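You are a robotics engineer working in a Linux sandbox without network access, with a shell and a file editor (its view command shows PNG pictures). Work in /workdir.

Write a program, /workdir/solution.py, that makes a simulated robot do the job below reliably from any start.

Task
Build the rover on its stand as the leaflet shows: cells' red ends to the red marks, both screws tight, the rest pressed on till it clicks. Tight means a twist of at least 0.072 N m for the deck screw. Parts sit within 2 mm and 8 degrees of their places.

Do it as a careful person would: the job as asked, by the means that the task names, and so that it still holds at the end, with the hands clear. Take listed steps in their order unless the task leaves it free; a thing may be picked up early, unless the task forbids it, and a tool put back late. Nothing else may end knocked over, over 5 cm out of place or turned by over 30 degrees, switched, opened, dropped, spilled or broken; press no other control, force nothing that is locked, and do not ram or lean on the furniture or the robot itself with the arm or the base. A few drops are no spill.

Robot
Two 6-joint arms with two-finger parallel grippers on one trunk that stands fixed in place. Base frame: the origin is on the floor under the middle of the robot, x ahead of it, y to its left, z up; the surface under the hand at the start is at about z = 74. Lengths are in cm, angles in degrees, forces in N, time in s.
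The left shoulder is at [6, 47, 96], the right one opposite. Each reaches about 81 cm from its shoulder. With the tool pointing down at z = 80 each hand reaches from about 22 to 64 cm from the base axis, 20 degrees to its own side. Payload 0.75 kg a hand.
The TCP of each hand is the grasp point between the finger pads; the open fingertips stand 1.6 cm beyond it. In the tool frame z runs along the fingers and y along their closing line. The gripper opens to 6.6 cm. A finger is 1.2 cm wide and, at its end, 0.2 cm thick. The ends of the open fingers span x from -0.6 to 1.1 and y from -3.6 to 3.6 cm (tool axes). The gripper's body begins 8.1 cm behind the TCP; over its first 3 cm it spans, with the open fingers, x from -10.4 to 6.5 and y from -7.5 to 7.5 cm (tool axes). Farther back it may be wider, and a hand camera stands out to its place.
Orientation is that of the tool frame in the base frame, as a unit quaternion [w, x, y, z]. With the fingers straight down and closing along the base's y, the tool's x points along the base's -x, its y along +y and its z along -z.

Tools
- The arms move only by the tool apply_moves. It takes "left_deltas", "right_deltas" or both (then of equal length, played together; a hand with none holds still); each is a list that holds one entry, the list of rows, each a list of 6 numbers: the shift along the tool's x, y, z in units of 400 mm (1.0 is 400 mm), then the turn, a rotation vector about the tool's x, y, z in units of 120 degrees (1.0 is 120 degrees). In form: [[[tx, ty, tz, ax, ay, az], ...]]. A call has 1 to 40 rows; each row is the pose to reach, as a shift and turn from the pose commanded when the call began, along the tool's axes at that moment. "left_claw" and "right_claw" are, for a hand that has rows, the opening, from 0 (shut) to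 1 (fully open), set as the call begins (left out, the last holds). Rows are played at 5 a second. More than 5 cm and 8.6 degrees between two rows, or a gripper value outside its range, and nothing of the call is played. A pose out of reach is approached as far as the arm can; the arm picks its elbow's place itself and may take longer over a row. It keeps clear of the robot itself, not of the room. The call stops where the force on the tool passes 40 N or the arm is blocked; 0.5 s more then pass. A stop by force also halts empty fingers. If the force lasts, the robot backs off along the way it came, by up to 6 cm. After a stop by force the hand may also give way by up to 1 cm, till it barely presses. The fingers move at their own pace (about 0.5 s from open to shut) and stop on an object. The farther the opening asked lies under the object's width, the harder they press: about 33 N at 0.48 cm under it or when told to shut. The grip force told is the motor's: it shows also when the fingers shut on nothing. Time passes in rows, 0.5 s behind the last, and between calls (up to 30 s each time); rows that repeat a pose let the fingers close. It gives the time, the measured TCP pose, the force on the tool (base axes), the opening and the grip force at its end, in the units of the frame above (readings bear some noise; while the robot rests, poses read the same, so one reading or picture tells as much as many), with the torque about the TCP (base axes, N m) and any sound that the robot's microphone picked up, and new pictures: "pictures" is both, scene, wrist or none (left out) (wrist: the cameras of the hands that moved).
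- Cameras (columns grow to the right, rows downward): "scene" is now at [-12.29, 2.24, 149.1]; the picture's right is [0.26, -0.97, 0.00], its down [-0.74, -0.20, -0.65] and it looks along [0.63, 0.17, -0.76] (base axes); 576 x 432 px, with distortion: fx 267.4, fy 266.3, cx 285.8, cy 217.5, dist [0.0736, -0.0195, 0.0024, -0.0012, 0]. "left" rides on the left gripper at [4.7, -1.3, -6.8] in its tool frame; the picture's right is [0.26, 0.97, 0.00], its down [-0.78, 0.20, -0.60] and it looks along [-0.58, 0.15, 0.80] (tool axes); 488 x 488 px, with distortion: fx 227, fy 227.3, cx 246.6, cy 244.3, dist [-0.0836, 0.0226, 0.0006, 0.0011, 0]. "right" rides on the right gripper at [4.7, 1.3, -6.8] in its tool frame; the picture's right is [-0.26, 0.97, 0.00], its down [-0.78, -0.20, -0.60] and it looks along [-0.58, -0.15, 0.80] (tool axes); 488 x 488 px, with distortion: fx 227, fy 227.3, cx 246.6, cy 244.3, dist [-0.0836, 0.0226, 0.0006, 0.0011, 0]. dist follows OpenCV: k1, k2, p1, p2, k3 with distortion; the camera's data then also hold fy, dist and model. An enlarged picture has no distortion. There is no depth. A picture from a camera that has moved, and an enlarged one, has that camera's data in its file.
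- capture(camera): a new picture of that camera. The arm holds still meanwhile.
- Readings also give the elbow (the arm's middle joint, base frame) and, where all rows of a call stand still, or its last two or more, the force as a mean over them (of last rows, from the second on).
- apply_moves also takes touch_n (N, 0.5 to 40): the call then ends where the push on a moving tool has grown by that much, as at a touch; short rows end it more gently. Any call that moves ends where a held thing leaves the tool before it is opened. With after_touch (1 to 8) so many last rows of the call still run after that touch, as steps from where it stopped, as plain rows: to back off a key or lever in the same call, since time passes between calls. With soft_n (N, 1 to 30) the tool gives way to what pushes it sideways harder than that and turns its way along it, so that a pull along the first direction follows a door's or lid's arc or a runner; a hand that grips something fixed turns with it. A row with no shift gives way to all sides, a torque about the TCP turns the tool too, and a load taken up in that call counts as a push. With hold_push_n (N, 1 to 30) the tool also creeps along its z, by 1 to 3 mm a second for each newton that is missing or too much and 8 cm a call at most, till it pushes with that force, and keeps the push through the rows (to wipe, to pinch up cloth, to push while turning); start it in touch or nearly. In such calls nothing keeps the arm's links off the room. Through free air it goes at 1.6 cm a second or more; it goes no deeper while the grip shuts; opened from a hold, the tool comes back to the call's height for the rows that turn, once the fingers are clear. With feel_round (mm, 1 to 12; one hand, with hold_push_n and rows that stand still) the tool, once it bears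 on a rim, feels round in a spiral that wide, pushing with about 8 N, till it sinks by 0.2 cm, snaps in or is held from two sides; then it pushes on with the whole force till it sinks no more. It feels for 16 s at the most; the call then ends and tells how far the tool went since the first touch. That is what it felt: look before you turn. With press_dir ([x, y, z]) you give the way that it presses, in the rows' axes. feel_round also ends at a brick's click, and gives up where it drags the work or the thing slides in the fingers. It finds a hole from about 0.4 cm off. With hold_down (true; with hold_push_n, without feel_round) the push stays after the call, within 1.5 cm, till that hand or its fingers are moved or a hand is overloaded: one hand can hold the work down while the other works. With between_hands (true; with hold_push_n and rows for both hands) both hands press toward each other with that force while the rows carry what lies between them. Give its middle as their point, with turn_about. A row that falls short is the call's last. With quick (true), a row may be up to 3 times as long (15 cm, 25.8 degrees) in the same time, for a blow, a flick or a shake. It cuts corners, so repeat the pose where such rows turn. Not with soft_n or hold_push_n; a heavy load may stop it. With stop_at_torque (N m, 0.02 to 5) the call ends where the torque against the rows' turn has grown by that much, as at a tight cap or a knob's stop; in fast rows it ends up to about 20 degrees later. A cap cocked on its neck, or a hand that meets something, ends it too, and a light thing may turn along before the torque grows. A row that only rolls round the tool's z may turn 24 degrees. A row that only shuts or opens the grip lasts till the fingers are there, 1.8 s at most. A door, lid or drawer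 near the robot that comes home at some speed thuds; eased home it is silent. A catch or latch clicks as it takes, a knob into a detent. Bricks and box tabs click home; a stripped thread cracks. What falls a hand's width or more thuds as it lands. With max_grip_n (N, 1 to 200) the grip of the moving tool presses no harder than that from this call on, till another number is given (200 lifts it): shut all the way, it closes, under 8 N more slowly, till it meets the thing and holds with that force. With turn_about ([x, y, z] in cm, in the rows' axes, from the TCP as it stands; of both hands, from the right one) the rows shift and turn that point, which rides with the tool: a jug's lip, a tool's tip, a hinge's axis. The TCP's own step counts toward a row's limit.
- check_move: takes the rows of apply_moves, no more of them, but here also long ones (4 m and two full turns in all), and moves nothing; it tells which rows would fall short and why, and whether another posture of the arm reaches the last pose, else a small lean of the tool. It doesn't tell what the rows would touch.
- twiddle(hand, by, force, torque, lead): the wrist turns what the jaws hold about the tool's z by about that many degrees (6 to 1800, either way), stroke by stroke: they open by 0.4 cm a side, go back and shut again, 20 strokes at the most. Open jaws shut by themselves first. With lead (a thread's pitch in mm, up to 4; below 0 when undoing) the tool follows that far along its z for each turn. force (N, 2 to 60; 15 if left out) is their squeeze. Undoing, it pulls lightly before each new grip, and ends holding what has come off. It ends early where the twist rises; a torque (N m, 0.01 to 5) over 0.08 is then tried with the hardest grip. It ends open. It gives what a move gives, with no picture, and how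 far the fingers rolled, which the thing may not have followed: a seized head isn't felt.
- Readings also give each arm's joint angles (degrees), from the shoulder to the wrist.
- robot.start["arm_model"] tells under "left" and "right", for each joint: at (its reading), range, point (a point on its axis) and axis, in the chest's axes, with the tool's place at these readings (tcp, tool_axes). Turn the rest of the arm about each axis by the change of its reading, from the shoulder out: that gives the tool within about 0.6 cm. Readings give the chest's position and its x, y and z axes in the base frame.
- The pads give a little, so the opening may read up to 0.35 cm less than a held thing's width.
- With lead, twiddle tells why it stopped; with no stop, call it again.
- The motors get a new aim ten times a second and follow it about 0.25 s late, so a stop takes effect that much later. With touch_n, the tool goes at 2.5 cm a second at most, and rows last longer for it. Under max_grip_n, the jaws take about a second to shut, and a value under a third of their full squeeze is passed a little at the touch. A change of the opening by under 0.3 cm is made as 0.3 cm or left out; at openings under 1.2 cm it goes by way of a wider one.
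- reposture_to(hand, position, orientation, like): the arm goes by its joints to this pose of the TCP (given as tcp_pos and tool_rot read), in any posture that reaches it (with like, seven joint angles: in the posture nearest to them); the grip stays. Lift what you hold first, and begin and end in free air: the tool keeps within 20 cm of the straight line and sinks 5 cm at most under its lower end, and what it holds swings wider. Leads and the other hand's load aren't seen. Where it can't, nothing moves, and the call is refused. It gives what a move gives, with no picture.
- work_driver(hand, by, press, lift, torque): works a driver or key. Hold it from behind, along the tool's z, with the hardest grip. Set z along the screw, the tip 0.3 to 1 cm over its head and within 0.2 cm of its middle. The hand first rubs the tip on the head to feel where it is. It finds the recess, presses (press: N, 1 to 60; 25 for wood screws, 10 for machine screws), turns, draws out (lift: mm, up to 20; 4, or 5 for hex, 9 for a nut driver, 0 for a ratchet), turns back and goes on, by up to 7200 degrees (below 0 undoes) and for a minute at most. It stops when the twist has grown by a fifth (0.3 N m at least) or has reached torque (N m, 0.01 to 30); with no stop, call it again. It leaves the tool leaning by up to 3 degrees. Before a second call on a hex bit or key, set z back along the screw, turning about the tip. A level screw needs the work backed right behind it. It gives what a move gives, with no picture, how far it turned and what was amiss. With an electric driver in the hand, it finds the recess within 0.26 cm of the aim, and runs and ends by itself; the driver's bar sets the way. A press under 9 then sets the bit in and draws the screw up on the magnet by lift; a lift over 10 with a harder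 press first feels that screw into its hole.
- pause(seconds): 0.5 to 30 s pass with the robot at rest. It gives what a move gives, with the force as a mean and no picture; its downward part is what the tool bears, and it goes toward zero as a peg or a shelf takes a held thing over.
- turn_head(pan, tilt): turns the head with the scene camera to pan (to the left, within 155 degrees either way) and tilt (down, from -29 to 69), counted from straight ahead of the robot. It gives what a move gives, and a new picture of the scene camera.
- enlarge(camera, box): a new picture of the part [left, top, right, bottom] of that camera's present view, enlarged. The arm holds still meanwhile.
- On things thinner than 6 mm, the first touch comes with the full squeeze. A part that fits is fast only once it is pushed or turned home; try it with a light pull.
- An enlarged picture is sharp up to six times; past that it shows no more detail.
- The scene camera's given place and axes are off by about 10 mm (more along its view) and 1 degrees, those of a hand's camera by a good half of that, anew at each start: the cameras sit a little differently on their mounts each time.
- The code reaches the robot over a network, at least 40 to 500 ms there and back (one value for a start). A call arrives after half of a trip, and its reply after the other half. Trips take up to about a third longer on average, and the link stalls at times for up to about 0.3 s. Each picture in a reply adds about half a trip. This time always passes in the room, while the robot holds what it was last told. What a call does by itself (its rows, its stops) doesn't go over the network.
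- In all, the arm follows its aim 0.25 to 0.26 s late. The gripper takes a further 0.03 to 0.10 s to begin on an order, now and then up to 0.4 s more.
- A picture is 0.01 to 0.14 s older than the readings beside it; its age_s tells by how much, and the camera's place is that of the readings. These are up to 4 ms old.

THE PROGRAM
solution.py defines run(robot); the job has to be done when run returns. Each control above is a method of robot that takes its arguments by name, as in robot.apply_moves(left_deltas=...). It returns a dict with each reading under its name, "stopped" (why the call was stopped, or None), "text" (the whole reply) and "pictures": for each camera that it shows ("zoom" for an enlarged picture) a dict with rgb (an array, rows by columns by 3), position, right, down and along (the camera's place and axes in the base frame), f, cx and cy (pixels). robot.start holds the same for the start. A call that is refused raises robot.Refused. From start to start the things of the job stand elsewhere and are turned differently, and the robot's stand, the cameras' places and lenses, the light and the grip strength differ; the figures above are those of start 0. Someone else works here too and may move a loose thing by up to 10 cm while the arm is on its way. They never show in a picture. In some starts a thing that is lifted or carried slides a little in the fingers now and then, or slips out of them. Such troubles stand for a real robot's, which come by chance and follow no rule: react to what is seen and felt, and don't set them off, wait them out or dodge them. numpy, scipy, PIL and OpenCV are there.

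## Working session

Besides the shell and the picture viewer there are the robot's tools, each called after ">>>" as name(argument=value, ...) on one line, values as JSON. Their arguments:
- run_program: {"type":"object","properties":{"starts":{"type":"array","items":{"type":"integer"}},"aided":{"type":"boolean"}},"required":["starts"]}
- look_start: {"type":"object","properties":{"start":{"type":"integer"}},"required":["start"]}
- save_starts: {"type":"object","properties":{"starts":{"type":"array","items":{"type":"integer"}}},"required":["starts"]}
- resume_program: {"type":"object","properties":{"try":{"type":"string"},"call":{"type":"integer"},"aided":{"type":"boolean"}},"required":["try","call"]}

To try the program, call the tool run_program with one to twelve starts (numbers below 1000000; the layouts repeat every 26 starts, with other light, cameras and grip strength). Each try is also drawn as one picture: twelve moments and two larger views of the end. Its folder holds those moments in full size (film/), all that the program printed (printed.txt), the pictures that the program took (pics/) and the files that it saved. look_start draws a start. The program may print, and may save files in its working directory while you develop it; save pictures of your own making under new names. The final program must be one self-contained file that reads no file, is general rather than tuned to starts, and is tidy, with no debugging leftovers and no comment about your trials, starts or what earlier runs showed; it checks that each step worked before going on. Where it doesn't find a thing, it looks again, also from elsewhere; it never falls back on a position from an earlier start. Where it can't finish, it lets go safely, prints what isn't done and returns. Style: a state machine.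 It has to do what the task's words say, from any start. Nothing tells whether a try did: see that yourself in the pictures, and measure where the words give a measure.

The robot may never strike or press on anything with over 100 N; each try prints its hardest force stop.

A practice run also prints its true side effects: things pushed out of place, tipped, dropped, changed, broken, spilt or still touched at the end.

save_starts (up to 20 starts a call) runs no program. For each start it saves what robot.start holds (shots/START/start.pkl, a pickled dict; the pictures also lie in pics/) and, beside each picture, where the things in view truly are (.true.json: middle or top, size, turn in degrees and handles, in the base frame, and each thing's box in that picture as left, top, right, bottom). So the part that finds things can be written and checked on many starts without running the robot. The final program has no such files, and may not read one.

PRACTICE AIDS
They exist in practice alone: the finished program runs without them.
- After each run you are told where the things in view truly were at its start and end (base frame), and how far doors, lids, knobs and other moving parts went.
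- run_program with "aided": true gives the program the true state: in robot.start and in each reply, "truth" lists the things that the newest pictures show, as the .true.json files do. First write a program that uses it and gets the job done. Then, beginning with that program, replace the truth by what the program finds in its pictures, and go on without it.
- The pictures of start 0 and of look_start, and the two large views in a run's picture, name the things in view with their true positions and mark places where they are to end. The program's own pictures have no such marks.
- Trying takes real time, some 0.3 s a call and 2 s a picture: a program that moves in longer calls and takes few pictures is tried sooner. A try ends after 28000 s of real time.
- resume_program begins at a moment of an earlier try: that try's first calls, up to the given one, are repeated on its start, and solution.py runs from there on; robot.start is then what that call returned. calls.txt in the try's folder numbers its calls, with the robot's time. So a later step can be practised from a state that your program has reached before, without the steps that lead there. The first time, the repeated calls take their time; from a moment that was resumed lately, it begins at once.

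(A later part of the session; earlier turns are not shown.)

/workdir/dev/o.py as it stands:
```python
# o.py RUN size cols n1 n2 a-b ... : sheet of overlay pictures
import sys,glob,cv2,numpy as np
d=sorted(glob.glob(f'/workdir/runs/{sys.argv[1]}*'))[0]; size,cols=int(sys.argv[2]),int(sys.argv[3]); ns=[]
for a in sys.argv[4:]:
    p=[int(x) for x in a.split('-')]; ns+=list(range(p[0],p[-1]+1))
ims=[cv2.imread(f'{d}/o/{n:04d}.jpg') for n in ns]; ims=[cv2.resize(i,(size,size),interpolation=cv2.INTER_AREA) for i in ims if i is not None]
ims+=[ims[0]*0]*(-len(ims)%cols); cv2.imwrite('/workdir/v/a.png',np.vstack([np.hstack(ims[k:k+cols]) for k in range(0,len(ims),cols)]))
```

View /workdir/v/a.png

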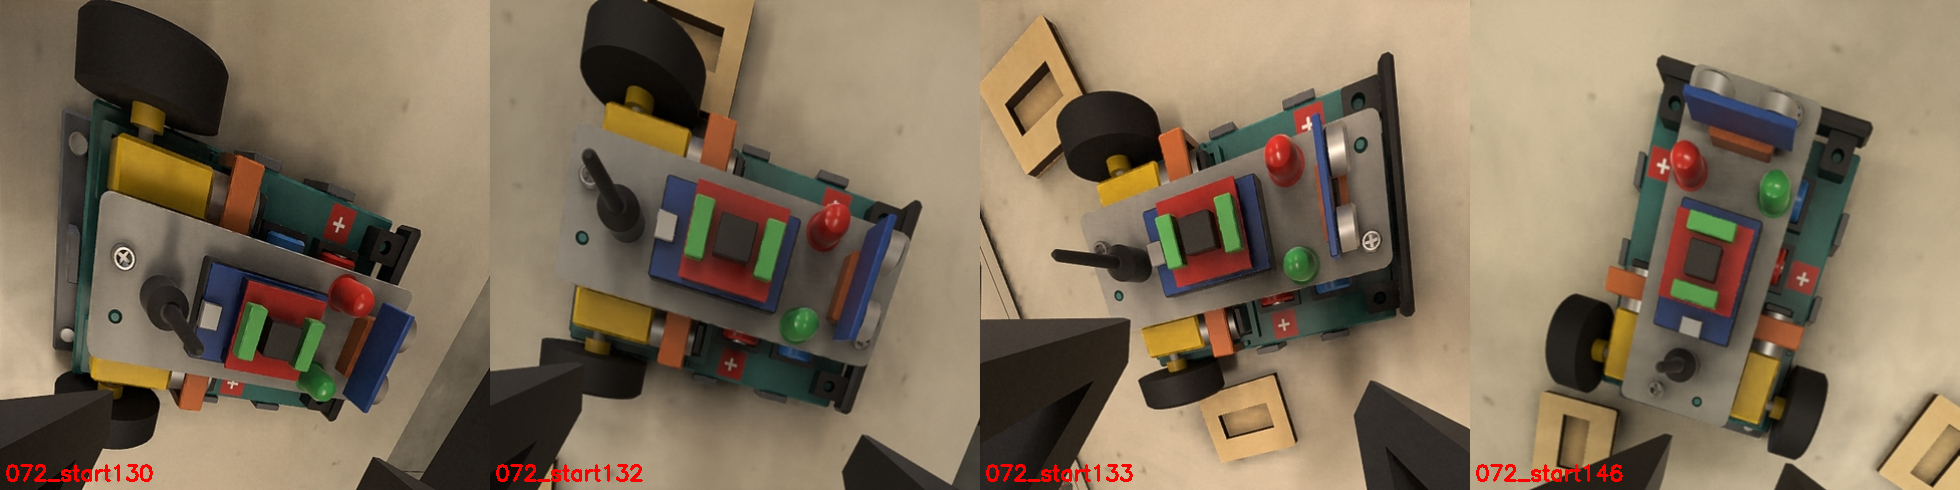

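```bash
cd /workdir && for r in runs/06[3-9]_* runs/072_*; do n=$(grep -c "cell is not in its place" $r/notes.txt 2>/dev/null); [ "$n" != 0 ] && echo $r $n; done; cat runs/06[4-9]_*/notes.txt runs/072_*/notes.txt | grep '!!' | sed 's/[0-9.]\+ cm/N cm/' | cut -c1-90 | sort | uniq -c | sort -rn | head -40; grep -n "^   #" runs/072_start132/notes.txt | awk -F'#' '{split($2,a," "); if (a[1]+0>=116 && a[1]+0<=137) print}' | cut -c1-170
```

```text
runs/066_start73 1
runs/069_start118 1
runs/072_start132 4
     13   !! Trouble('the screw is not where it was')
     12   !! Trouble('the rover sits askew on its stand')
     11   !! Trouble('the wheel is not where it was')
     11   !! Trouble("the rover can't be made out")
     10   !! Trouble('there is no way to bring the driver to the screws')
      8   !! Trouble('there is no way to bring the wheel to its place')
      8   !! Trouble('the cell is not where it was')
      7   !! Trouble("the grip on the screw is N cm wide, which doesn't fit")
      6   !! Trouble('the cell is not in its place')
      3   !! Trouble('there is no way to bring the screw to its place')
      2   !! Trouble('there is no free way for the right arm')
      2   !! Trouble('the wheel is nowhere to be seen')
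      2   !! Trouble('the right arm was stopped: stopped in row 7 (right hand): the held thing lef
      2   !! Trouble('the left arm did not get where it was sent')
      2   !! Trouble('the clip is not where it was')
      2   !! Trouble("the hand can't get at the screw")
      2   !! Trouble("the grip on the cell is N cm wide, which doesn't fit")
      1   !! Trouble('there is no way to bring the cell to its place')
      1   !! Trouble('the wheel has not clicked')
      1   !! Trouble('the wheel does not go into its place')
      1   !! Trouble('the right arm was stopped: stopped in row 8 (right hand): the held thing lef
      1   !! Trouble('the right arm was stopped: stopped in row 5 (right hand): the force on the t
      1   !! Trouble('the right arm was stopped: stopped in row 4 (right hand): the held thing lef
      1   !! Trouble('the right arm was stopped: stopped in row 3 (right hand): the held thing lef
      1   !! Trouble('the right arm was stopped: stopped in row 16 (right hand): the held thing le
      1   !! Trouble('the right arm was stopped: stopped in row 10 (right hand): the held thing le
      1   !! Trouble('the motor is not where it was')
      1   !! Trouble('the left arm was stopped: stopped in row 9 (left hand): the held thing left 
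      1   !! Trouble('the left arm was stopped: stopped in row 8 (left hand): the held thing left 
      1   !! Trouble('the left arm was stopped: stopped in row 7 (left hand): the held thing left 
      1   !! Trouble('the left arm was stopped: stopped in row 6 (left hand): the held thing left 
      1   !! Trouble('the left arm was stopped: stopped in row 2 (left hand): the held thing left 
      1   !! Trouble('the left arm was stopped: stopped in row 11 (left hand): the held thing left
      1   !! Trouble('the green dome is not where it was')
      1   !! Trouble('the bumper is not where it was')
      1   !! Trouble('something lies where the bumper was to be put')
      1   !! Trouble('something blocks the right arm')
      1   !! Trouble('something blocks the left arm')
      1   !! Trouble("the grip on the wheel is N cm wide, which doesn't fit")
      1   !! Trouble("the grip on the green dome is N cm wide, which doesn't fit")
208:   #116 cell 0.71 sh0.80 [ 0.01  0.05  0.01 -2.98 -0.08 -0.09] n7 r0.9 0.2s
209:   #117 cell 0.71 sh0.80 [ 0.01  0.05  0.01 -2.99  0.05 -0.08] n25 r0.9 0.4s
211:   #118 built 0.79 sh0.58 [ 0.   -0.02  0.09  0.02  0.02 -0.35] n7 r0.8 0.2s
212:   #119 built 0.77 sh0.31 [ 0.01 -0.02 -0.01  0.12 -0.14 -0.08] n7 r0.7 0.2s
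218:   #120 built 0.78 sh0.48 [ 0.05 -0.02  0.03  0.04 -0.    0.01] n7 r0.7 0.4s
219:   #121 cell 0.69 sh1.00 [ 0.1   0.23  0.25 -9.01 -1.05  1.3 ] n1 r0.7 0.1s
221:   #122 built 0.83 sh0.56 [-0.04  0.01  0.01 -0.   -0.03  0.1 ] n7 r0.7 0.3s
222:   #123 cell 0.66 sh1.00 [ 0.11 -0.15  0.27 -9.91  2.21  1.05] n1 r0.7 0.0s
228:   #124 cell 0.72 sh1.00 [ 0.13 -0.24  0.46 -9.66  2.72  0.44] n1 r2.5 0.1s
230:   #125 cell 0.68 sh1.00 [-0.13  0.18 -0.47  5.44 -8.92  1.12] n1 r0.8 0.2s
231:   #126 cell 0.72 sh0.95 [-0.05  0.24 -0.11 -3.53 -3.06  0.77] n1 r0.8 0.1s
236:   #127 cell 0.83 sh0.99 [ 0.06 -0.3   0.27 -0.81  2.63  0.22] n1 r2.5 0.1s
238:   #128 cell 0.73 sh0.93 [-0.02  0.07 -0.22  5.77 -3.99 -0.48] n1 r0.8 0.1s
239:   #129 cell 0.70 sh0.96 [ -0.02   0.3    0.08 -11.27  11.93   0.15] n1 r0.8 0.1s
241:   #130 cell 0.74 sh0.84 [ 0.01 -0.34  0.26  5.8   0.42 -0.36] n7 r0.9 0.2s
242:   #131 cell 0.74 sh0.84 [ 0.01 -0.34  0.26  5.85  0.22 -0.34] n25 r0.9 0.4s
243:   #132 cell 0.76 sh0.83 [ 0.   -0.02  0.03 -0.07 -0.43  0.07] n7 r0.9 0.2s
244:   #133 cell 0.76 sh0.84 [ 0.   -0.02  0.02 -0.07  0.45  0.07] n25 r0.9 0.4s
246:   #134 built 0.80 sh0.58 [-0.07  0.06 -0.01  0.17  0.1   0.55] n7 r0.7 0.3s
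247:   #135 built 0.77 sh0.31 [ 0.03 -0.04  0.05  0.22 -0.06  0.05] n7 r0.7 0.3s
251:   #136 built 0.82 sh0.43 [-0.02  0.   -0.    0.08  0.14 -0.06] n7 r0.7 0.3s
252:   #137 cell 0.60 sh0.97 [-0.07  0.23 -0.01 -9.33  9.92 -0.52] n1 r0.7 0.1s
```

```bash
cd /workdir && python3 dev/o.py 072_start132 400 5 117 121 123 126 129 131 133 137 159 163
```

```text
(no output)
```

View /workdir/v/a.png

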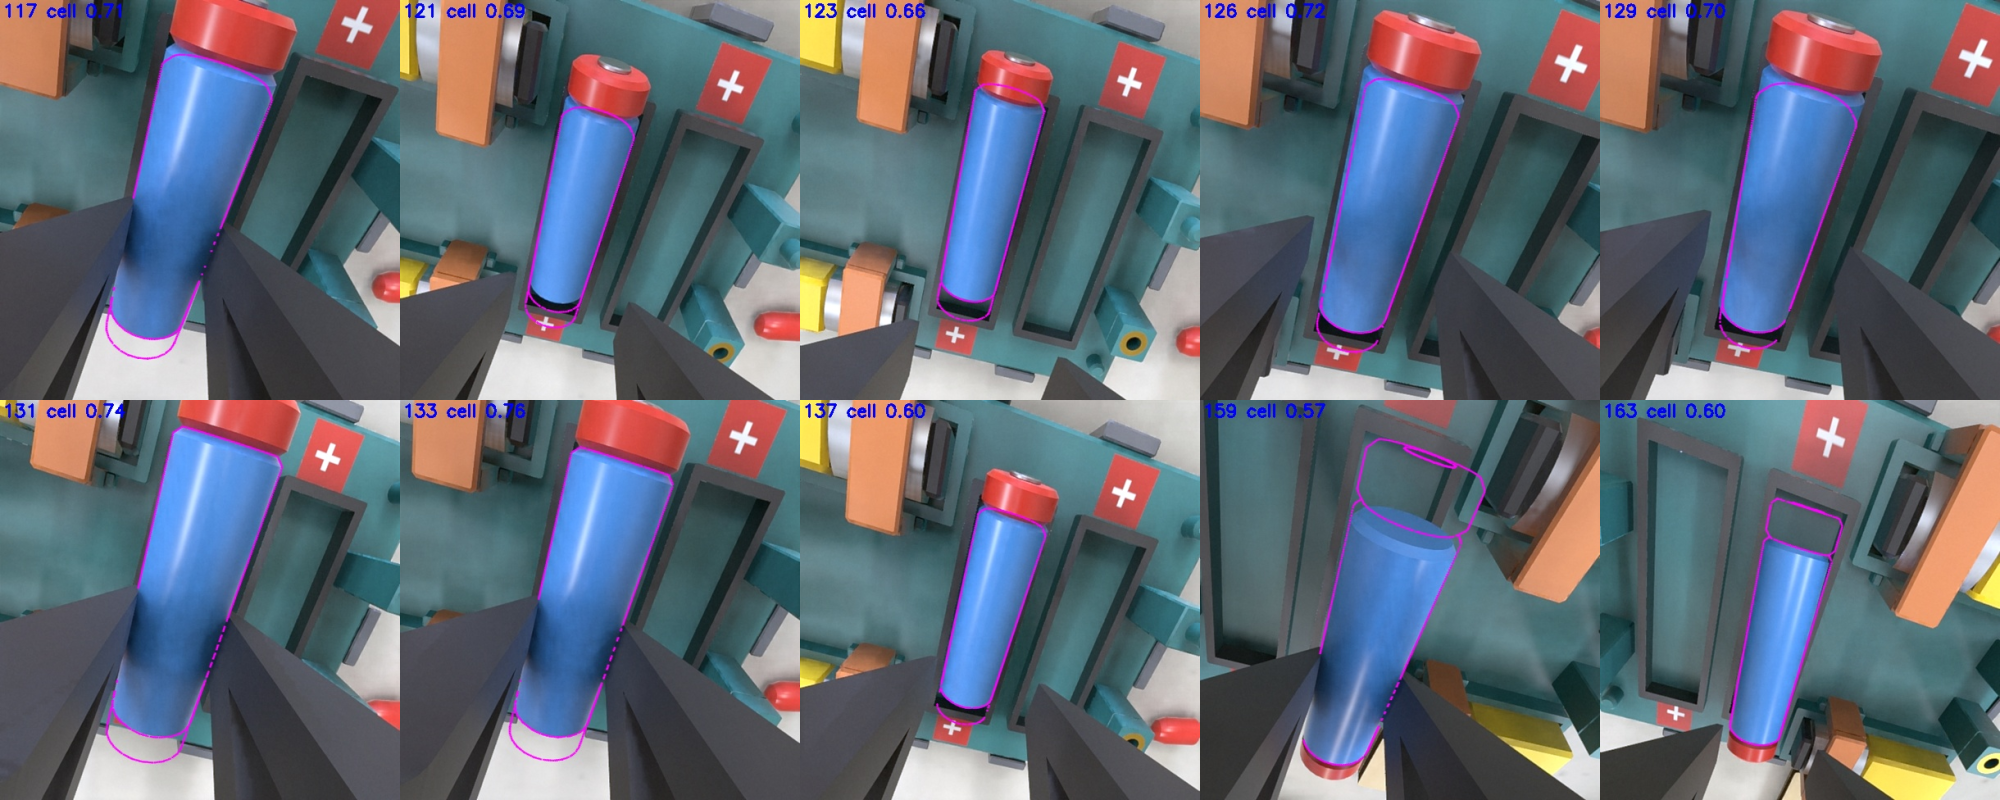

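```bash
cd /workdir && grep -n "^   #[0-9]* cell" runs/072_start132/notes.txt | head -12 | cut -c1-150; sed -n 195,375p src/f_bench.py
```

```text
16:   #14 cell 0.89 sh1.00 [-0.07 -0.01 -0.22  1.7   0.02 -0.48] n25 r2.5 0.1s
25:   #23 cell 0.99 sh0.40 [   0.52    0.71   -0.1    -0.07   -0.21 -179.81] n25 r2.5 0.2s
203:   #112 cell 0.66 sh1.00 [ 0.21  0.09 -0.27 -4.    2.93 -0.6 ] n1 r0.8 0.0s
204:   #113 cell 0.70 sh1.00 [ 0.06  0.04 -0.14 -2.86  2.03  0.07] n1 r0.8 0.0s
206:   #114 cell 0.71 sh0.79 [ 0.05  0.07 -0.16 -0.89  0.67  0.14] n7 r0.9 0.1s
207:   #115 cell 0.71 sh0.79 [ 0.05  0.07 -0.16 -1.17  0.38  0.15] n25 r0.9 0.3s
208:   #116 cell 0.71 sh0.80 [ 0.01  0.05  0.01 -2.98 -0.08 -0.09] n7 r0.9 0.2s
209:   #117 cell 0.71 sh0.80 [ 0.01  0.05  0.01 -2.99  0.05 -0.08] n25 r0.9 0.4s
219:   #121 cell 0.69 sh1.00 [ 0.1   0.23  0.25 -9.01 -1.05  1.3 ] n1 r0.7 0.1s
222:   #123 cell 0.66 sh1.00 [ 0.11 -0.15  0.27 -9.91  2.21  1.05] n1 r0.7 0.0s
228:   #124 cell 0.72 sh1.00 [ 0.13 -0.24  0.46 -9.66  2.72  0.44] n1 r2.5 0.1s
230:   #125 cell 0.68 sh1.00 [-0.13  0.18 -0.47  5.44 -8.92  1.12] n1 r0.8 0.2s
                    if all(norm(other.centre - rival.centre) > 1 for _, rival in found):
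                        found.append((score, other))
                if not small and sum(score > 0.8 for score, _ in found) >= count:
                    break
        return [part for _, part in found[:count]]

    def perched_candidates(self, view, kind, hiding):
        """Parts of a kind that a view shows lying anyhow, on the table or on other things, the likeliest first."""
        shape, things, eye = SHAPES[kind], self.things(), view.eye[:3, 3]
        others, found, leaflet = drawn(things) + hiding, [], [thing for thing in things if thing.kind == "leaflet"]
        flat = np.array(yawed(kind, RESTS[kind], (0, 0), 5))[:, :3, :3]
        tipped = Rotation.from_rotvec(self.random.normal(0, 0.25, (400, 3))).as_matrix() @ self.random.choice(flat, 400)
        turns = np.vstack([tipped, Rotation.random(300, self.random).as_matrix()])
        outlines = (shape.hull - shape.centre) @ np.swapaxes(turns, 1, 2)
        for place in seeds(view, LOOKS[kind][0], patch_size(shape), TABLE_TOP, others, self.allowed, 3, True):
            centres = place + np.arange(0, 14, 0.3)[:, None] * unit(eye - place)
            points = centres[:, None, None] + outlines[:, ::2]
            sunk = np.minimum(gaps(things, points, most=0.1), points[..., 2] - TABLE_TOP).min(2) < -0.15
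            lowest = np.minimum(len(centres) - sunk[::-1].argmax(0), len(centres) - 1) * sunk.any(0)
            guesses = [pose(rot, centres[k] - rot @ shape.centre) for rot, k in zip(turns, lowest)]
            fit = locate(view, shape, guesses, 0.3 + 0.6 * shape.radius, (2, 2, 1, 15, 15, 15), others, 12)
            if (fit and fit.score > 0.5 and fit.share > 0.3 and gaps(leaflet, apply(fit.pose, shape.centre)) > 1.5
                    and not explained(view, shape, fit.pose, others)):
                found.append((fit.score + 0.2 * fit.share, Thing(kind, fit.pose)))
                found[-1][1].perched = True
        return [part for _, part in sorted(found, key=lambda pair: -pair[0])]

    def missing(self, kind):
        return KIT[kind] - sum(thing.kind == kind for thing in self.things() + [arm.load for arm in self.arms if arm.load])

    def survey(self, view):
        """Finds the loose parts afresh."""
        self.loose = []
        self.fixtures = [thing for thing in self.fixtures if thing.kind != "lump"]
        for rests, least in ((USUAL_RESTS, 0.6), (RESTS, 0.52)):
            for kind in KIT:
                if kind == "bumper" and rests is USUAL_RESTS:
                    self.fixtures += [Thing("lump", np.eye(4), shape, -0.2)
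                                      for shape in lumps(view, drawn(self.things()), self.allowed)]
                if self.missing(kind) > 0:
                    self.loose += self.candidates(view, kind, self.missing(kind), rests[kind], least)
        for part in self.loose:
            if part.kind == "deck" and part.centre[2] > TABLE_TOP + 1.3:  # it hides the rest on which it lies
                self.add_lump(part.pose, 1.9, 5.5)
        if self.outline is None:
            edges = table_edges(view, self.rover[:3, 3], np.array([thing.centre for thing in self.loose + self.fixtures[3:7]]))
            self.outline = np.vstack([ConvexHull(np.vstack([thing.points[:, :2] for thing in self.things()[3:]])).equations,
                                      edges + 4.5 * EZ])

    def room(self, arm, joints, opening=None, without=()):
        """The least distance of an arm, at joints (..., 6), from the table, the things and the other arm."""
        other, (centres, radii) = arm.partner, arm.spheres(joints, opening)
        things = self.things(without) + ([] if other.parked else obstacles(other, other.joints))
        return np.minimum(gaps(things, centres, radii, 4.0), centres[..., 2] - radii - TABLE_TOP).min(-1)

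    def route(self, arm, goal, opening=None):
        """Paths that lead an arm to a posture, clear of everything; a load is kept low and over the table."""
        if joint_margin(goal) < -2:
            raise Trouble(f"the {arm.hand} arm can't reach")
        ends = np.array([arm.joints, goal])
        end_room, end_places = self.room(arm, ends, opening), arm.tips(ends)[:, :3, 3]

        def spare(joints, wanted):
            away = np.linalg.norm(arm.tips(joints)[:, None, :3, 3] - end_places, axis=2)
            near_ends = (end_room - 0.15 + away * np.maximum(0.15, 0.035 * away)).min(1)
            return self.room(arm, joints, opening) - np.minimum(wanted, near_ends)

        lifted = [arm.solve(shift(0, 0, up) @ tips) for tips in arm.tips(ends) for up in (2, 5, 10)]
        leaning = [q - (0, lean, 0, 0, 0, 0) for q in np.linspace(*ends, 5) for lean in (3, 7, 13, 21, 32)]
        stray = ends[0] + self.random.random((60, 6)) * (goal - ends[0]) + self.random.normal(
            (0, -12, 0, 0, 0, 0), (10, 12, 15, 25, 20, 25), (60, 6))
        ways = np.vstack([lifted, leaning, stray, *map(reliefs, ends[arm.overloaded(ends)])])
        ways = ways[joint_margin(ways) > 2]
        for wanted in (3.0, 2.0, 1.0, 0.3):
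            nodes = np.vstack([ends, ways[spare(ways, wanted) > 0]])
            places = arm.tips(nodes)[:, :3, 3]
            costs = np.linalg.norm(places[:, None] - places, axis=2) + 0.1 * abs(nodes[:, None] - nodes).sum(2) + 2
            if arm.load:
                costs[:, 2:] += np.maximum(places[2:, 2] - end_places[:, 2].max(), 0) + 20 * (self.inside(places[2:]) < 0)
            queue, reached = [(0.0, 0.0, [0])], {}
            for _ in range(400):
                while queue and queue[0][2][-1] in reached:
                    heapq.heappop(queue)
                if not queue:
                    break
                _, spent, trail = heapq.heappop(queue)
                last = trail[-1]
                path = sweep(arm, nodes[trail[-2]], nodes[last]) if last else None
                if last and ((wanted > 0.3 and overtaxes(arm, path)) or spare(path, wanted).min() < 0):
                    continue
                reached[last] = path
                if last == 1:
                    return [reached[k] for k in trail[1:]]
                for k in set(range(len(nodes))) - set(reached):
                    heapq.heappush(queue, (spent + costs[last, k] + costs[k, 1], spent + costs[last, k], trail + [k]))
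        raise Trouble(f"there is no free way for the {arm.hand} arm")

    def go(self, arm, joints, opening=None):
        widest = arm.opening if opening is None else max(opening, arm.opening)
        paths = self.route(arm, joints, widest)
        arm.parked = False
        arm.follow(paths, opening=opening, room=lambda path: self.room(arm, path, widest))

    def park(self, arm):
        """Takes an arm out of the way and out of the scene camera's sight."""
        rest = inverse(arm.hand, shift(32, SHOULDER[arm.hand][1] * 50 / 47, 112) @ spin(0, 180, 0))
        if not arm.parked and self.fitted:
            self.go(arm, rest)
        elif not arm.parked:
            arm.follow([sweep(arm, arm.joints, rest)])
        if not arm.in_step:
            arm.renew_aim()
        arm.parked = True

    def viewpoints(self, arm, point, distances, tilts=(0, 20, 40, 55)):
        """Free postures in which the fingers point at a place from some way off."""
        turns = [spin(0, 0, way) @ spin(0, 180 - tilt, 0) @ spin(0, 0, roll) for tilt in tilts
                 for way in range(0, 360 if tilt else 1, 30) for roll in range(0, 360, 30)]
        joints = arm.solve(np.array([shift(*point) @ t @ shift(0, 0, -d) for t in turns for d in distances]))
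        joints = joints[(joint_margin(joints) > 8) & (joints[:, 2] > 30)]
        return joints[self.room(arm, joints) > 2.5]

    def go_and_face(self, arm, point, distances, like=None):
        """Brings a hand's camera to bear on a point, in a posture like a given one."""
        joints = self.viewpoints(arm, point, distances)
        if not len(joints):
            raise Trouble(f"the {arm.hand} arm can't get a view")
        like = arm.joints if like is None else like
        self.go(arm, joints[(np.linalg.norm(joints - like, axis=1) + 100 * arm.tips(joints)[:, 2, 2]).argmin()])

    def see_fingers(self, arm, opening):
        """Learns how a hand's camera sits from where it shows the fingertips at some opening. True if it shows them."""
        arm.set_opening(opening)
        (shape, tips), eye = arm.fingers()[0], arm.eye()

        def predict(state):
            return eye @ inv(arm.lens(state))

        view, sight = arm.camera.look(eye, apply(tips, shape.points), 1.0), unit((tips - eye)[:3, 3])
        fit = locate(view, shape, [shift(*sight * way) @ tips for way in sorted(np.arange(-2, 2.1, 0.5), key=abs)], 1.0,
                     2 * arm.spread(predict, shape.centre) + np.diag([0.01] * 3 + [0.1] * 3), arm.fingers()[1:], 6, True)
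        if not fit or fit.score < 0.65:
            return False
        arm.learn(predict, fit.pose, fit.information, shape.centre, (0.03, 0.5))
        return True

    def see(self, arm, shape, predict, points, hiding, least, view=None, vet=None):
        """Finds a shape whose pose depends on what is known of an arm, and learns from it. Gives the fit, or None."""
        expected, size = predict(arm.state), 0.8 if shape is SHAPES["bit"] else shape.radius
        spread = 2 * arm.spread(predict, shape.centre) + np.diag([0.03] * 3 + [0.3] * 3)
        reach = min(2 * np.sqrt(np.trace(spread[:3, :3])), 5)
        view = view or arm.camera.look(arm.eye(), points, min(reach, 3))
        fit = None
        for count, tries in ((6, 3), (24, 8)):
            steps = [np.zeros(6), *self.random.multivariate_normal(np.zeros(6), spread, count)]
            found = locate(view, shape, [nudged(expected, apply(expected, shape.centre), step) for step in steps],
                           reach, spread, hiding, tries, True)
            fit = max(filter(None, (fit, found)), key=lambda some: some.score, default=None)
            if fit and fit.score > (0.68 if shape is self.built else 0.78):
                break
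        fit = vet(view, fit) if vet else fit
        if fit and shape is self.built and path_lengths(np.array([expected, fit.pose]), 0.22, 0.8)[0] < 1:
            least -= 0.14 if fit.share > 0.3 else 0.08
        if not fit or fit.score < least:
            return None
        sight = np.r_[apply(fit.pose, shape.centre) - view.eye[:3, 3], 0, 0, 0] * 0.025 / size
        noise = np.linalg.inv(fit.information + 1e-4 * np.eye(6)) + np.outer(sight, sight)
        arm.learn(predict, fit.pose, np.linalg.inv(noise), shape.centre, (0.012, 0.08 + 2.5 / size ** 2))
        return fit

    def find_rover(self, arm, view, reach):
        """A clear fit of the rover that allows for its having tipped, slid within a reach and turned; or None."""
        hiding, yaws = self.hiding(arm) + drawn(self.loose), 5 * np.arange(-int(reach), int(reach) + 1)
        tilts = (0, -3, 3, -7, 7, -11, 11)[:3 if reach < 1 else None]
        guesses = [self.rover @ spin(x, y, z) for z, x, y in itertools.product(yaws, tilts, tilts[:5])]
        fit = locate(view, self.built, guesses, reach, (reach, reach, 0.6, 4, 4, 4), hiding, 8)
        if fit and reach > 1:
            guesses = [fit.pose @ spin(x, y, 0) for x, y in itertools.product(tilts[:3], repeat=2)]
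            fit = locate(view, self.built, guesses, 0.8, (0.8, 0.8, 0.6, 4, 4, 4), hiding, 6, True)
        return fit if fit and fit.score > 0.6 and fit.share > 0.2 else None
```

```bash
cd /workdir && sed -n 396,456p src/f_bench.py; sed -n 176,212p src/c_shapes.py; grep -n "def cell_solids" -A6 src/c_shapes.py
```

```text
    def see_load(self, arm, doubts):
        """Learns how the load sits in the fingers."""
        eye, shape = arm.eye(), arm.load.shape
        arm.carry(arm.load, arm.held(), doubts)
        return self.see(arm, shape, lambda state: eye @ inv(arm.lens(state)) @ arm.held(state),
                        apply(arm.tips() @ arm.held(), shape.hull), arm.fingers() + drawn(self.things()),
                        0.6 if arm.load.kind == "screw" else 0.42)

    def see_bit(self, arm):
        """Learns where the tip of the driver is in the fingers."""
        eye, driver = arm.eye(), arm.tips() @ arm.held()
        return self.see(arm, SHAPES["bit"], lambda state: eye @ inv(arm.lens(state)) @ arm.held(state),
                        apply(driver, SHAPES["bit"].hull), arm.fingers() + [(SHAPES["handle"], driver)], 0.7)

    def watch_load(self, arm, view):
        """Learns where the load is, or the tip of the driver, from a view of the other hand's camera."""
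        shape, least, hiding = arm.load.shape, 0.6, arm.fingers() + arm.partner.fingers() + drawn(self.things())
        if arm.load is self.driver:
            shape, least, hiding = SHAPES["bit"], 0.72, hiding + [(SHAPES["handle"], arm.tips() @ arm.held())]
        return self.see(arm, shape, lambda state: arm.tips(None, state) @ arm.held(state), None, hiding, least, view)

    def see_part(self, arm, part, reach):
        """Finds a loose part anew within a reach of where it was; a wide reach allows for any turn. True if it is there."""
        eye, shape, kind = arm.eye(), part.shape, part.kind
        view = arm.camera.look(eye, part.points, reach + 0.4)
        propped = kind in PROPPED or (kind == "cell" and gaps(self.lumps(), part.points).min() < 0.2)
        guesses, toppled, slope = [part.pose], [], 10 if part.perched else 6 if propped else 1.5
        if reach > 1 and not part.perched:
            for t in yawed(kind, RESTS[kind], part.centre, 10 if shape.radius > 4 else 15):
                (guesses if angle_between(t[2, :3], laid(kind, part.pose)[2, :3]) < 5 else toppled).append(t)
        others, spread = arm.hiding() + drawn(self.things([part])), (reach, reach, 0.3 + 0.4 * part.perched, slope, slope, 10)
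        fit, rival = (some and locate(view, shape, some, reach, spread, others, 6) for some in (guesses, toppled))
        fit = rival if rival and (not fit or rival.score > fit.score + 0.05) else fit
        if not fit or fit.score < (0.55 if kind == "screw" else 0.48) or fit.share < 0.25 or (
                part.perched and explained(view, shape, fit.pose, others)):
            return False
        mirror = fit.pose @ spin(0, 180, 0)
        if kind == "motor" and abs(mirror[2, 2]) > 0.7 and shaft_sign(view, mirror) > shaft_sign(view, fit.pose) + 1:
            fit.pose = mirror
            if reach <= 1:
                part.pose, part.inspected = mirror, False
                return False
        seen, rest = inv(eye) @ fit.pose, laid(kind, fit.pose)
        part.perched &= path_lengths(np.array([rest, fit.pose]), 0.4, 8)[0] > 1
        if part.perched or propped:
            part.pose = untwisted(kind, fit.pose, part.pose)
        else:
            doubt = np.diag(np.square([30, 30, 1.0 if kind == "screw" else 0.08, 1.5, 1.5, 90]))
            doubt += np.linalg.inv(fit.information + 1e-4 * np.eye(6))
            arm.learn(lambda state: eye @ inv(arm.eye(state)) @ rest, fit.pose, np.linalg.inv(doubt), shape.centre)
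            part.pose = laid(kind, arm.eye() @ seen)
            ray = apply(arm.eye() @ seen, shape.centre) - arm.eye()[:3, 3]
            part.pose[:3, 3] += arm.eye()[:3, 3] + ray * (part.centre[2] - arm.eye()[2, 3]) / ray[2] - part.centre
        part.inspected = True
        return True

    def add_to_rover(self, part):
        self.fitted.append(part)
        self.built = Shape([piece for thing in self.fitted if thing.kind != "screw"
                            for piece in moved(inv(self.rover) @ thing.pose, SOLIDS[thing.kind])])
    faces = ConvexHull(shape.points).equations
    face = faces[(faces[:, :3] @ unit(down)).argmax()]
    t = pose(Rotation.align_vectors([-EZ], [face[:3]])[0].as_matrix())
    return shift(*-apply(t, shape.centre)[:2], raised - face[3]) @ t


# For each kind of part: the colour to look for, and how it can lie. First come the ways in which the kit is laid out.
LOOKS = {"motor": ("yellow", [-EZ, EZ], [-EX, EY]), "clip": ("orange", [EY], [-EZ, EZ, EX]), "cell": ("sky", [-EZ], []),
         "bumper": ("black", [-EZ], [(0, 0.2, 1), -EY, EY]), "deck": ("grey", [-EZ], []),
         "screw": ("glitter", [(0, 1, -0.2)], [EZ, -EZ]), "controller": ("navy", [-EZ], [EZ, EX, -EX]),
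         "shield": ("green", [-EZ], [EZ, EX]), "sonar": ("navy", [(0, -1, -0.08)], [-EZ, (0, 1, 0.15)]),
         "red dome": ("red", [EY], [-EZ]), "green dome": ("green", [EY], [-EZ]), "antenna": ("black", [EY], [-EZ]),
         "wheel": ("black", [-EZ], [EX, -EX])}
TABLE_RESTS = {kind: [(resting(kind, down), 0.0 if k < len(usual) else 0.5) for k, down in enumerate(usual + rare)]
               for kind, (_, usual, rare) in LOOKS.items()}
PROPPED = {"wheel": [resting("wheel", -EZ, 0.4)], "deck": [resting("deck", -EZ, 1.2)]}
USUAL_RESTS = {kind: [t for t, risk in rests if not risk] + PROPPED.get(kind, []) for kind, rests in TABLE_RESTS.items()}
RESTS = {kind: USUAL_RESTS[kind] + [t for t, risk in rests if risk] for kind, rests in TABLE_RESTS.items()}
RESTS["holder"], RESTS["driver"], PROPPED["driver"] = [np.eye(4)], [IN_HOLDER], [IN_HOLDER]
ROUND = {"cell": EX, "wheel": EX, "screw": EZ, "antenna": EZ, "red dome": EZ, "green dome": EZ}  # about these axes
KIT = {"deck": 1, "wheel": 2, "motor": 2, "cell": 2, "controller": 1, "sonar": 1, "shield": 1, "clip": 2, "red dome": 1,
       "green dome": 1, "bumper": 1, "antenna": 1, "screw": 2}


def untwisted(kind, t, like):
    """The pose of a part that looks the same as a given one and is nearest to another."""
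    axis = ROUND.get(kind, 0 * EZ)
    return t @ spin(*axis * (rotvec(inv(t) @ like) @ axis))


def laid(kind, t):
    """The pose nearest to a given one in which a part rests on the table."""
    middle = SHAPES[kind].centre
    x, y, z = apply(t, middle)
    rest = min(RESTS[kind], key=lambda r: angle_between(r[2, :3], t[2, :3]) + abs(apply(r, middle)[2] + TABLE_TOP - z))
    m = t[:3, :3] @ rest[:3, :3].T
    return shift(x, y, TABLE_TOP) @ spin(0, 0, np.degrees(np.arctan2(m[1, 0] - m[0, 1], m[0, 0] + m[1, 1]))) @ rest
47:def cell_solids():
48-    def drum(z0, z1, colour):
49-        return lathe([(0.805, z0), (0.925, z0 + 0.12), (0.925, z1 - 0.12), (0.805, z1)], colour)
50-
51-    return moved(TO_X, drum(-3.24, 2.48, "sky") + drum(2.48, 3.24, "red") + spot(0.4, 3.26, "shiny"))
52-
53-
```

```bash
cd /workdir && python3 dev/o.py 072_start132 500 4 14 23 112 113; sed -n 12,28p runs/072_start132/notes.txt | cut -c1-150; grep -n "def shaft_sign" -A16 src/*.py; grep -n "^def locate" -A62 src/d_vision.py
```

```text
   #10 clip 0.85 sh1.00 [ 0.03 -0.03 -0.   -0.35 -0.2   0.74] n25 r2.5 0.2s
   #11 clip 0.64 sh1.00 [  0.22   0.23   0.3    0.02  -2.46 -37.59] n72 r2.5 0.3s
   #12 red dome 0.91 sh1.00 [-0.06 -0.05 -0.3   0.72 -0.34  0.01] n25 r2.5 0.2s
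   #13 red dome 0.42 sh1.00 [-0.54 -0.17 -0.73 -1.58  0.57 15.59] n1 r2.5 0.1s
   #14 cell 0.89 sh1.00 [-0.07 -0.01 -0.22  1.7   0.02 -0.48] n25 r2.5 0.1s
   #15 shield 0.84 sh0.72 [-0.01  0.01 -0.05 -0.12  0.22 -0.2 ] n25 r2.5 0.2s
   #16 shield 0.35 sh0.55 [ -0.23  -1.75   0.17  -1.32   1.14 -71.3 ] n48 r2.5 0.3s
   #17 motor 0.84 sh1.00 [-0.02  0.06 -0.15  0.54 -0.09  0.14] n25 r2.5 0.1s
   #18 motor 0.77 sh1.00 [  0.61  -1.17  -0.16   0.51   0.19 -62.86] n72 r2.5 0.2s
   #19 wheel 0.94 sh0.92 [-0.4  -0.1   0.36  0.06 -0.63 -0.04] n49 r2.5 0.2s
   #20 wheel 0.28 sh0.92 [-0.4   0.12 -0.28  9.11 -3.54  1.56] n2 r2.5 0.1s
   #21 sonar 0.93 sh1.00 [-0.05  0.03 -0.01  0.82  0.19  0.14] n25 r2.5 0.2s
   #22 sonar 0.39 sh1.00 [ -1.57   1.14  -1.2  -93.43 -48.27  35.64] n48 r2.5 0.3s
   #23 cell 0.99 sh0.40 [   0.52    0.71   -0.1    -0.07   -0.21 -179.81] n25 r2.5 0.2s
   #24 controller 0.88 sh1.00 [-0.02 -0.   -0.03 -0.78  0.47 -0.39] n25 r2.5 0.2s
   #25 controller 0.23 sh1.00 [  0.67  -1.25   1.63 -72.84 -72.94 -62.58] n72 r2.5 0.2s
   #26 bumper 0.88 sh1.00 [-0.02  0.02  0.01 -0.89  0.06  0.07] n37 r2.5 0.1s
src/d_vision.py:355:def shaft_sign(view, t):
src/d_vision.py-356-    """How clearly a view shows the white shaft of a motor where a pose has it: about 0 if not at all, over 2 if well."""
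src/d_vision.py-357-    eye = apply(inv(t), view.eye[:3, 3])
src/d_vision.py-358-    xs = np.linspace(max(1.2, 1.1 + 1.125 * (0.935 - eye[0]) / abs(eye[2])), 2.2, 9)
src/d_vision.py-359-    at = view.pixels(apply(t, np.array(list(itertools.product(xs, 1.975 + np.linspace(-1, 1, 41), [0])))))
src/d_vision.py-360-    if xs[0] > 1.9 or not view.within(at).all():
src/d_vision.py-361-        return 0.8
src/d_vision.py-362-    at = np.float32(at).reshape(9, 41, 2)
src/d_vision.py-363-    profile = np.median(cv2.remap(view.smooth, at, None, cv2.INTER_LINEAR).mean(2), 0)
src/d_vision.py-364-    slope = 100 * abs(np.gradient(ndimage.gaussian_filter1d(profile, 1)))
src/d_vision.py-365-    pale = view.shows(at[:, 18:23].reshape(-1, 2), COLOURS.index("table")).mean()
src/d_vision.py-366-    return pale * (np.sqrt(slope[11:19].max() * slope[22:30].max()) - np.sqrt(slope[:9].mean() * slope[32:].mean()))
src/d_vision.py-367-
src/d_vision.py-368-
src/d_vision.py-369-def seeds(view, colour, size, height, others, allowed, count, on_top=False):
src/d_vision.py-370-    """Places at a height where a view shows a patch of a colour, about size cm across, that the others don't explain.
src/d_vision.py-371-
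277:def locate(view, shape, guesses, reach, spread, others=(), tries=3, sampled=False):
278-    """The best fit of a shape within a reach (cm) of some guessed poses, or None.
279-
280-    The spread is the uncertainty of a guess: six deviations, or their covariance.
281-    Sampled guesses are only points to start from: the first is the one that is expected."""
282-    spread = np.diag(np.square(spread)) if np.ndim(spread) == 1 else spread
283-    prior, centre = np.linalg.inv(spread), apply(guesses[0], shape.centre)
284-    scale = view.scale(centre)
285-    corners = np.vstack([view.pixels(apply(t, shape.points[::3])) for t in guesses])
286-    low, high = corners.min(0) - (reach + 0.3) * scale - 6, corners.max(0) + (reach + 0.3) * scale + 6
287-    finest = min(1.0, max(45.0, 90 / shape.radius) / scale)
288-    shrink = min(finest, max(7.0, 22 / shape.radius, 7 / reach) / scale)
289-    sizes = np.geomspace(shrink, finest, int(np.log2(finest / shrink) + 1.8))
290-    if view.patch(low, high, shrink) is None:
291-        return None
292-    if glitters := GLITTER in shape.colours:
293-        finest = min(finest, 60 / scale)
294-        fine = view.patch(low, high, finest).painted(scale * finest)
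295-        levels = [fine.patch((0, 0), fine.size, size) for size in (min(shrink / finest, 1), 1)]
296-    else:
297-        levels = [view.patch(low, high, size) for size in sizes]
298-    coarse = levels[0]
299-    coarse.cover(others)
300-    radius = int(np.ceil(reach * scale * shrink))
301-    windows = sliding_window_view(coarse.layers(radius), (2 * radius + 1,) * 2, axis=(1, 2))
302-    edges = int(np.clip(12 * len(shape.planes), 100, 500))
303-    slides = [Sketch(coarse, shape, t, edges // 2).slide(windows) for t in guesses]
304-    fits = []
305-    for k in np.argsort([-score for score, _ in slides])[:tries]:
306-        if slides[k][0] < max(0.25, 0.8 * max(score for score, _ in slides)):
307-            break
308-        centre = apply(guesses[k], shape.centre)
309-        slopes = pixel_rates(coarse, centre[None], centre)[0]
310-        t = nudged(guesses[k], centre, spread @ slopes.T @ np.linalg.solve(slopes @ spread @ slopes.T, slides[k][1]))
311-        expected = guesses[0] if sampled else guesses[k]
312-        fits.append((refine(coarse, shape, t, expected, prior, (3, 1.5), edges), expected))
313-    for guess in guesses[:tries // 2] if sampled else ():
314-        fits.append((refine(coarse, shape, guess, guesses[0], prior, (2, 1.5), edges), guesses[0]))
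315-    for level in levels[1:]:
316-        level.cover(others)
317-        best = max((fit.score for fit, _ in fits if fit), default=0)
318-        fits = [(refine(level, shape, fit.pose, expected, prior, (3, 1.5), 2 * edges), expected)
319-                for fit, expected in fits if fit and fit.score > best - 0.1 - 0.2 * glitters]
320-    if glitters and scale > 25:
321-        plain = view.patch(low, high, finest)
322-        plain.cover(others)
323-        starts = [(fit.pose, expected, False) for fit, expected in fits if fit]
324-        if reach < 1 and (sampled or len(guesses) == 1):
325-            starts.append((guesses[0], guesses[0], True))
326-        fits = [(screw_fit(plain, levels[1], nudged(t, t[:3, 3], step), expected, prior, foreseen), expected)
327-                for t, expected, foreseen in starts for step in SCREW_STEPS]
328-    return max((fit for fit, _ in fits if fit), key=lambda fit: fit.score, default=None)
329-
330-
331-def screw_fit(plain, painted, t, expected, prior, foreseen):
332-    """Draws a screw's pose onto the edges of a close view; it should also match the patch that glitters there.
333-
334-    Before a busy background no such patch stands out; clear edges then do, if they are where they were foreseen."""
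335-    scale = plain.scale(t[:3, 3])
336-    fit = refine(plain, SHAPES["plain screw"], t, expected, prior, (0.1 * scale, 3, 2), 200)
337-    if fit:
338-        sketch = Sketch(plain, SHAPES["screw"], fit.pose)
339-        beyond = (sketch.at + 0.3 * scale * sketch.normal)[sketch.outer < 0]
```

View /workdir/v/a.png

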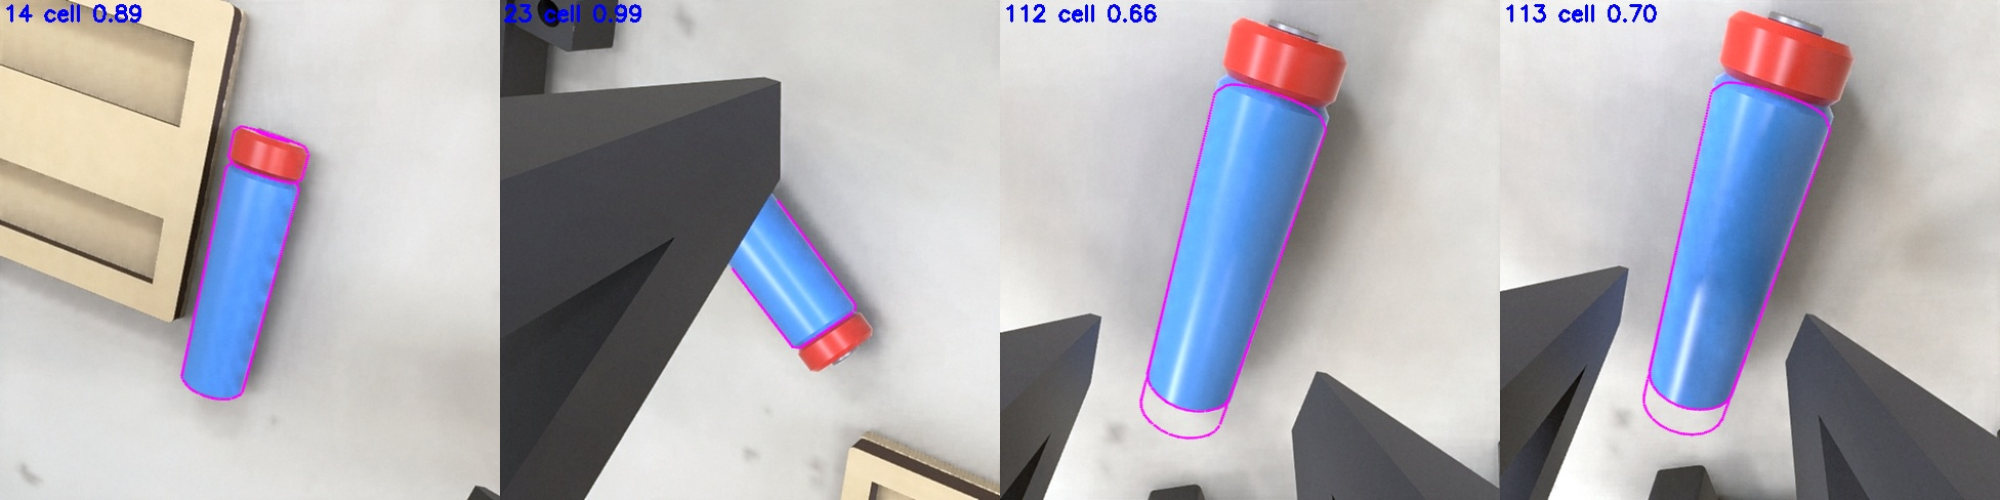

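```bash
cd /workdir && grep -n "pkl" -B12 -A6 dev/hook.py | sed -n 1,60p; grep -n "^class Fit" -A12 src/d_vision.py; grep -n "^def nudged" -A6 src/a_core.py; ls runs/072_start132/o | head -4; ls -d runs/06*/o | wc -l
```

```text
7-def keep(v): return dict(image=v.image.astype(np.float16),focal=v.focal,centre=v.centre,eye=v.eye.copy())
8-def name_of(shape): return next((k for k,s in SHAPES.items() if s is shape),'fingers' if len(shape.planes)==2 else 'built')
9-_locate=locate; QUIET=[True]
10-def locate(view,shape,guesses,reach,spread,others=(),tries=3,sampled=False):
11-    t0=time.time(); f=_locate(view,shape,guesses,reach,spread,others,tries,sampled)
12-    if view.size.max()<1000 and not QUIET[0]:
13-        NPIC[0]+=1; n=NPIC[0]; im=show(view); t=f.pose if f else guesses[0]
14-        view.cover(others); s=Sketch(view,shape,t,500)
15-        for u in s.at: cv2.circle(im,tuple(np.round(u*8).astype(int)),5,(255,0,255),-1,cv2.LINE_AA,3)
16-        txt=f'{n} {name_of(shape)} {f.score if f else -1:.2f}'; cv2.putText(im,txt,(3,20),0,.7,(255,0,0),2); cv2.imwrite(f'o/{n:04d}.jpg',im)
17-        note('   #'+txt,f'sh{f.share if f else 0:.2f}',step_to(guesses[0],t,shape.centre),f'n{len(guesses)} r{reach:.1f} {time.time()-t0:.1f}s')
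18-        pickle.dump(dict(jpg=cv2.imencode('.jpg',(np.clip(view.image/1.5,0,1)*255).astype(np.uint8),[1,97])[1],focal=view.focal,centre=view.centre,eye=view.eye,shape=name_of(shape),
19:            guesses=np.array(guesses),reach=reach,spread=spread,pose=t,others=[(name_of(s),p) for s,p in others],opening=[a.opening for a in JOB[0].bench.arms],done=len(JOB[0].bench.fitted),rover=JOB[0].bench.rover),open(f'o/{n:04d}.pkl','wb'))
20-    return f
21-_read=Arm.read; LAST={}
22-def read(self,reply): NOW[0]=reply['time_s']; LAST.clear(); LAST.update(reply); _read(self,reply)
23-Arm.read=read
24-JOB=[None]
25-def traced(name):
--
64-        return g
65-ROBOT=[None]
66-class Pk(pickle.Pickler):
67-    def persistent_id(s,o):
68-        if isinstance(o,Proxy): return ('robot',0)
69-        if isinstance(o,type) and globals().get(o.__name__) is o and o.__module__==__name__: return ('class',o.__name__)
70-        if isinstance(o,Shape): return next((('shape',k) for k,v in SHAPES.items() if v is o),None)
71-        if isinstance(o,Seat): return ('seat',SEATS.index(o))
72-        if isinstance(o,Plan): return ('none',0)
73-class Up(pickle.Unpickler):
74-    def persistent_load(s,p): return {'robot':lambda k:ROBOT[0],'class':lambda k:globals()[k],'shape':lambda k:SHAPES[k],'seat':lambda k:SEATS[k],'none':lambda k:None}[p[0]](p[1])
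75-def checkpoint(job):
76:    with open(f'ck_{NOW[0]:.1f}.pkl','wb') as f: Pk(f).dump((job,CALLS[0],NOW[0],[a.reading for a in job.bench.arms]))
77-    note('CK call',CALLS[0])
78-def start_number():
79-    m=re.search(r'start(\d+)',os.getcwd()); return int(m.group(1)) if m else -1
80-def get_job(robot):
81-    "a fresh job, or the one saved at the moment that is resumed"
82-    ROBOT[0]=Proxy(robot)
83-    if robot.start['time_s']<1: return Job(ROBOT[0]),False
84:    fs=sorted(glob.glob(f'/workdir/runs/*_start{start_number()}*/ck_*.pkl'),key=lambda f:abs(float(f.split('ck_')[1][:-4])-robot.start['time_s']))
85-    job,CALLS[0],NOW[0],_=Up(open(fs[0],'rb')).load(); note('resumed',fs[0],robot.start['time_s'],[a.reading[:3,3]-robot.start.get(a.hand+'_tcp_pos',0) for a in job.bench.arms])
86-    for k,v in Job(Fresh(job)).__dict__.items(): job.__dict__.setdefault(k,v)
87-    for t in job.bench.things(): t.__dict__.setdefault("vetted",False); t.__dict__.setdefault("driven",False); t.__dict__.setdefault('shifts',0)
88-    job.bench.arms[1].partner,job.bench.arms[0].partner=job.bench.arms; job.bench.fixtures[:3]=job.bench.body()
89-    for a in job.bench.arms: a.heard=''; a.force=np.zeros(3)
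90-    if job.bench.driver.pose[2,3]>76 and not job.bench.driver.perched and job.bench.driver in job.bench.fixtures: job.bench.driver.pose=job.bench.holder.pose@IN_HOLDER
91-    job.bench.calibrated=True; job.bench.__dict__.setdefault("doubted",False); [a.__dict__.setdefault('trusted',a.state.copy()) for a in job.bench.arms]; job.bench.__dict__.setdefault("driver_home",job.bench.driver.pose)
92-    if job.bench.fixtures[0].margin<3: job.bench.fixtures[:3]=job.bench.body()
93-    JOB[0]=job; return job,True
94-class Fresh:
95:    def __init__(s,job): s.start=pickle.load(open('/workdir/shots/0/start.pkl','rb'))
96-def run(robot):
97-    job,resumed=get_job(robot); job.run(job.choose if resumed else None)
98-_print=print
99-def print(*a,**k):
100-    if k: return _print(*a,**k)
101-    if str(a[0]).startswith('Not done') and 'not fitted' in str(a[1]): return
102-    _print(str(a[0])[:70],*a[1:])
103-def snap(job,name,pts,margin=1.5,arm=None):
231:class Fit:
232-    """A pose found in a view, with a score from 0 to 1 and the information about a step at the shape's centre."""
233-
234-    def __init__(self, t, score, on_edges, surprise, information, share):
235-        self.pose, self.score, self.on_edges, self.surprise = t, score - surprise, on_edges, surprise
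236-        self.information, self.share = information, share
237-
238-
239-def pixel_rates(view, points, centre):
240-    """How the pixels of points move with a step about a centre: (n, 2, 6)."""
241-    seen = apply(inv(view.eye), points)
242-    out = np.zeros((len(seen), 2, 3))
243-    out[:, 0, 0] = out[:, 1, 1] = 1
76:def nudged(t, point, step):
77-    """The pose after a step in the outer frame's axes, turned about a point."""
78-    return shift(*(point + step[:3])) @ spin(*step[3:]) @ shift(*-point) @ t
79-
80-
81-def step_to(a, b, point):
82-    """The step from pose a to pose b, as seen at a point that is given in their own frame."""
0001.jpg
0001.pkl
0002.jpg
0002.pkl
31
```

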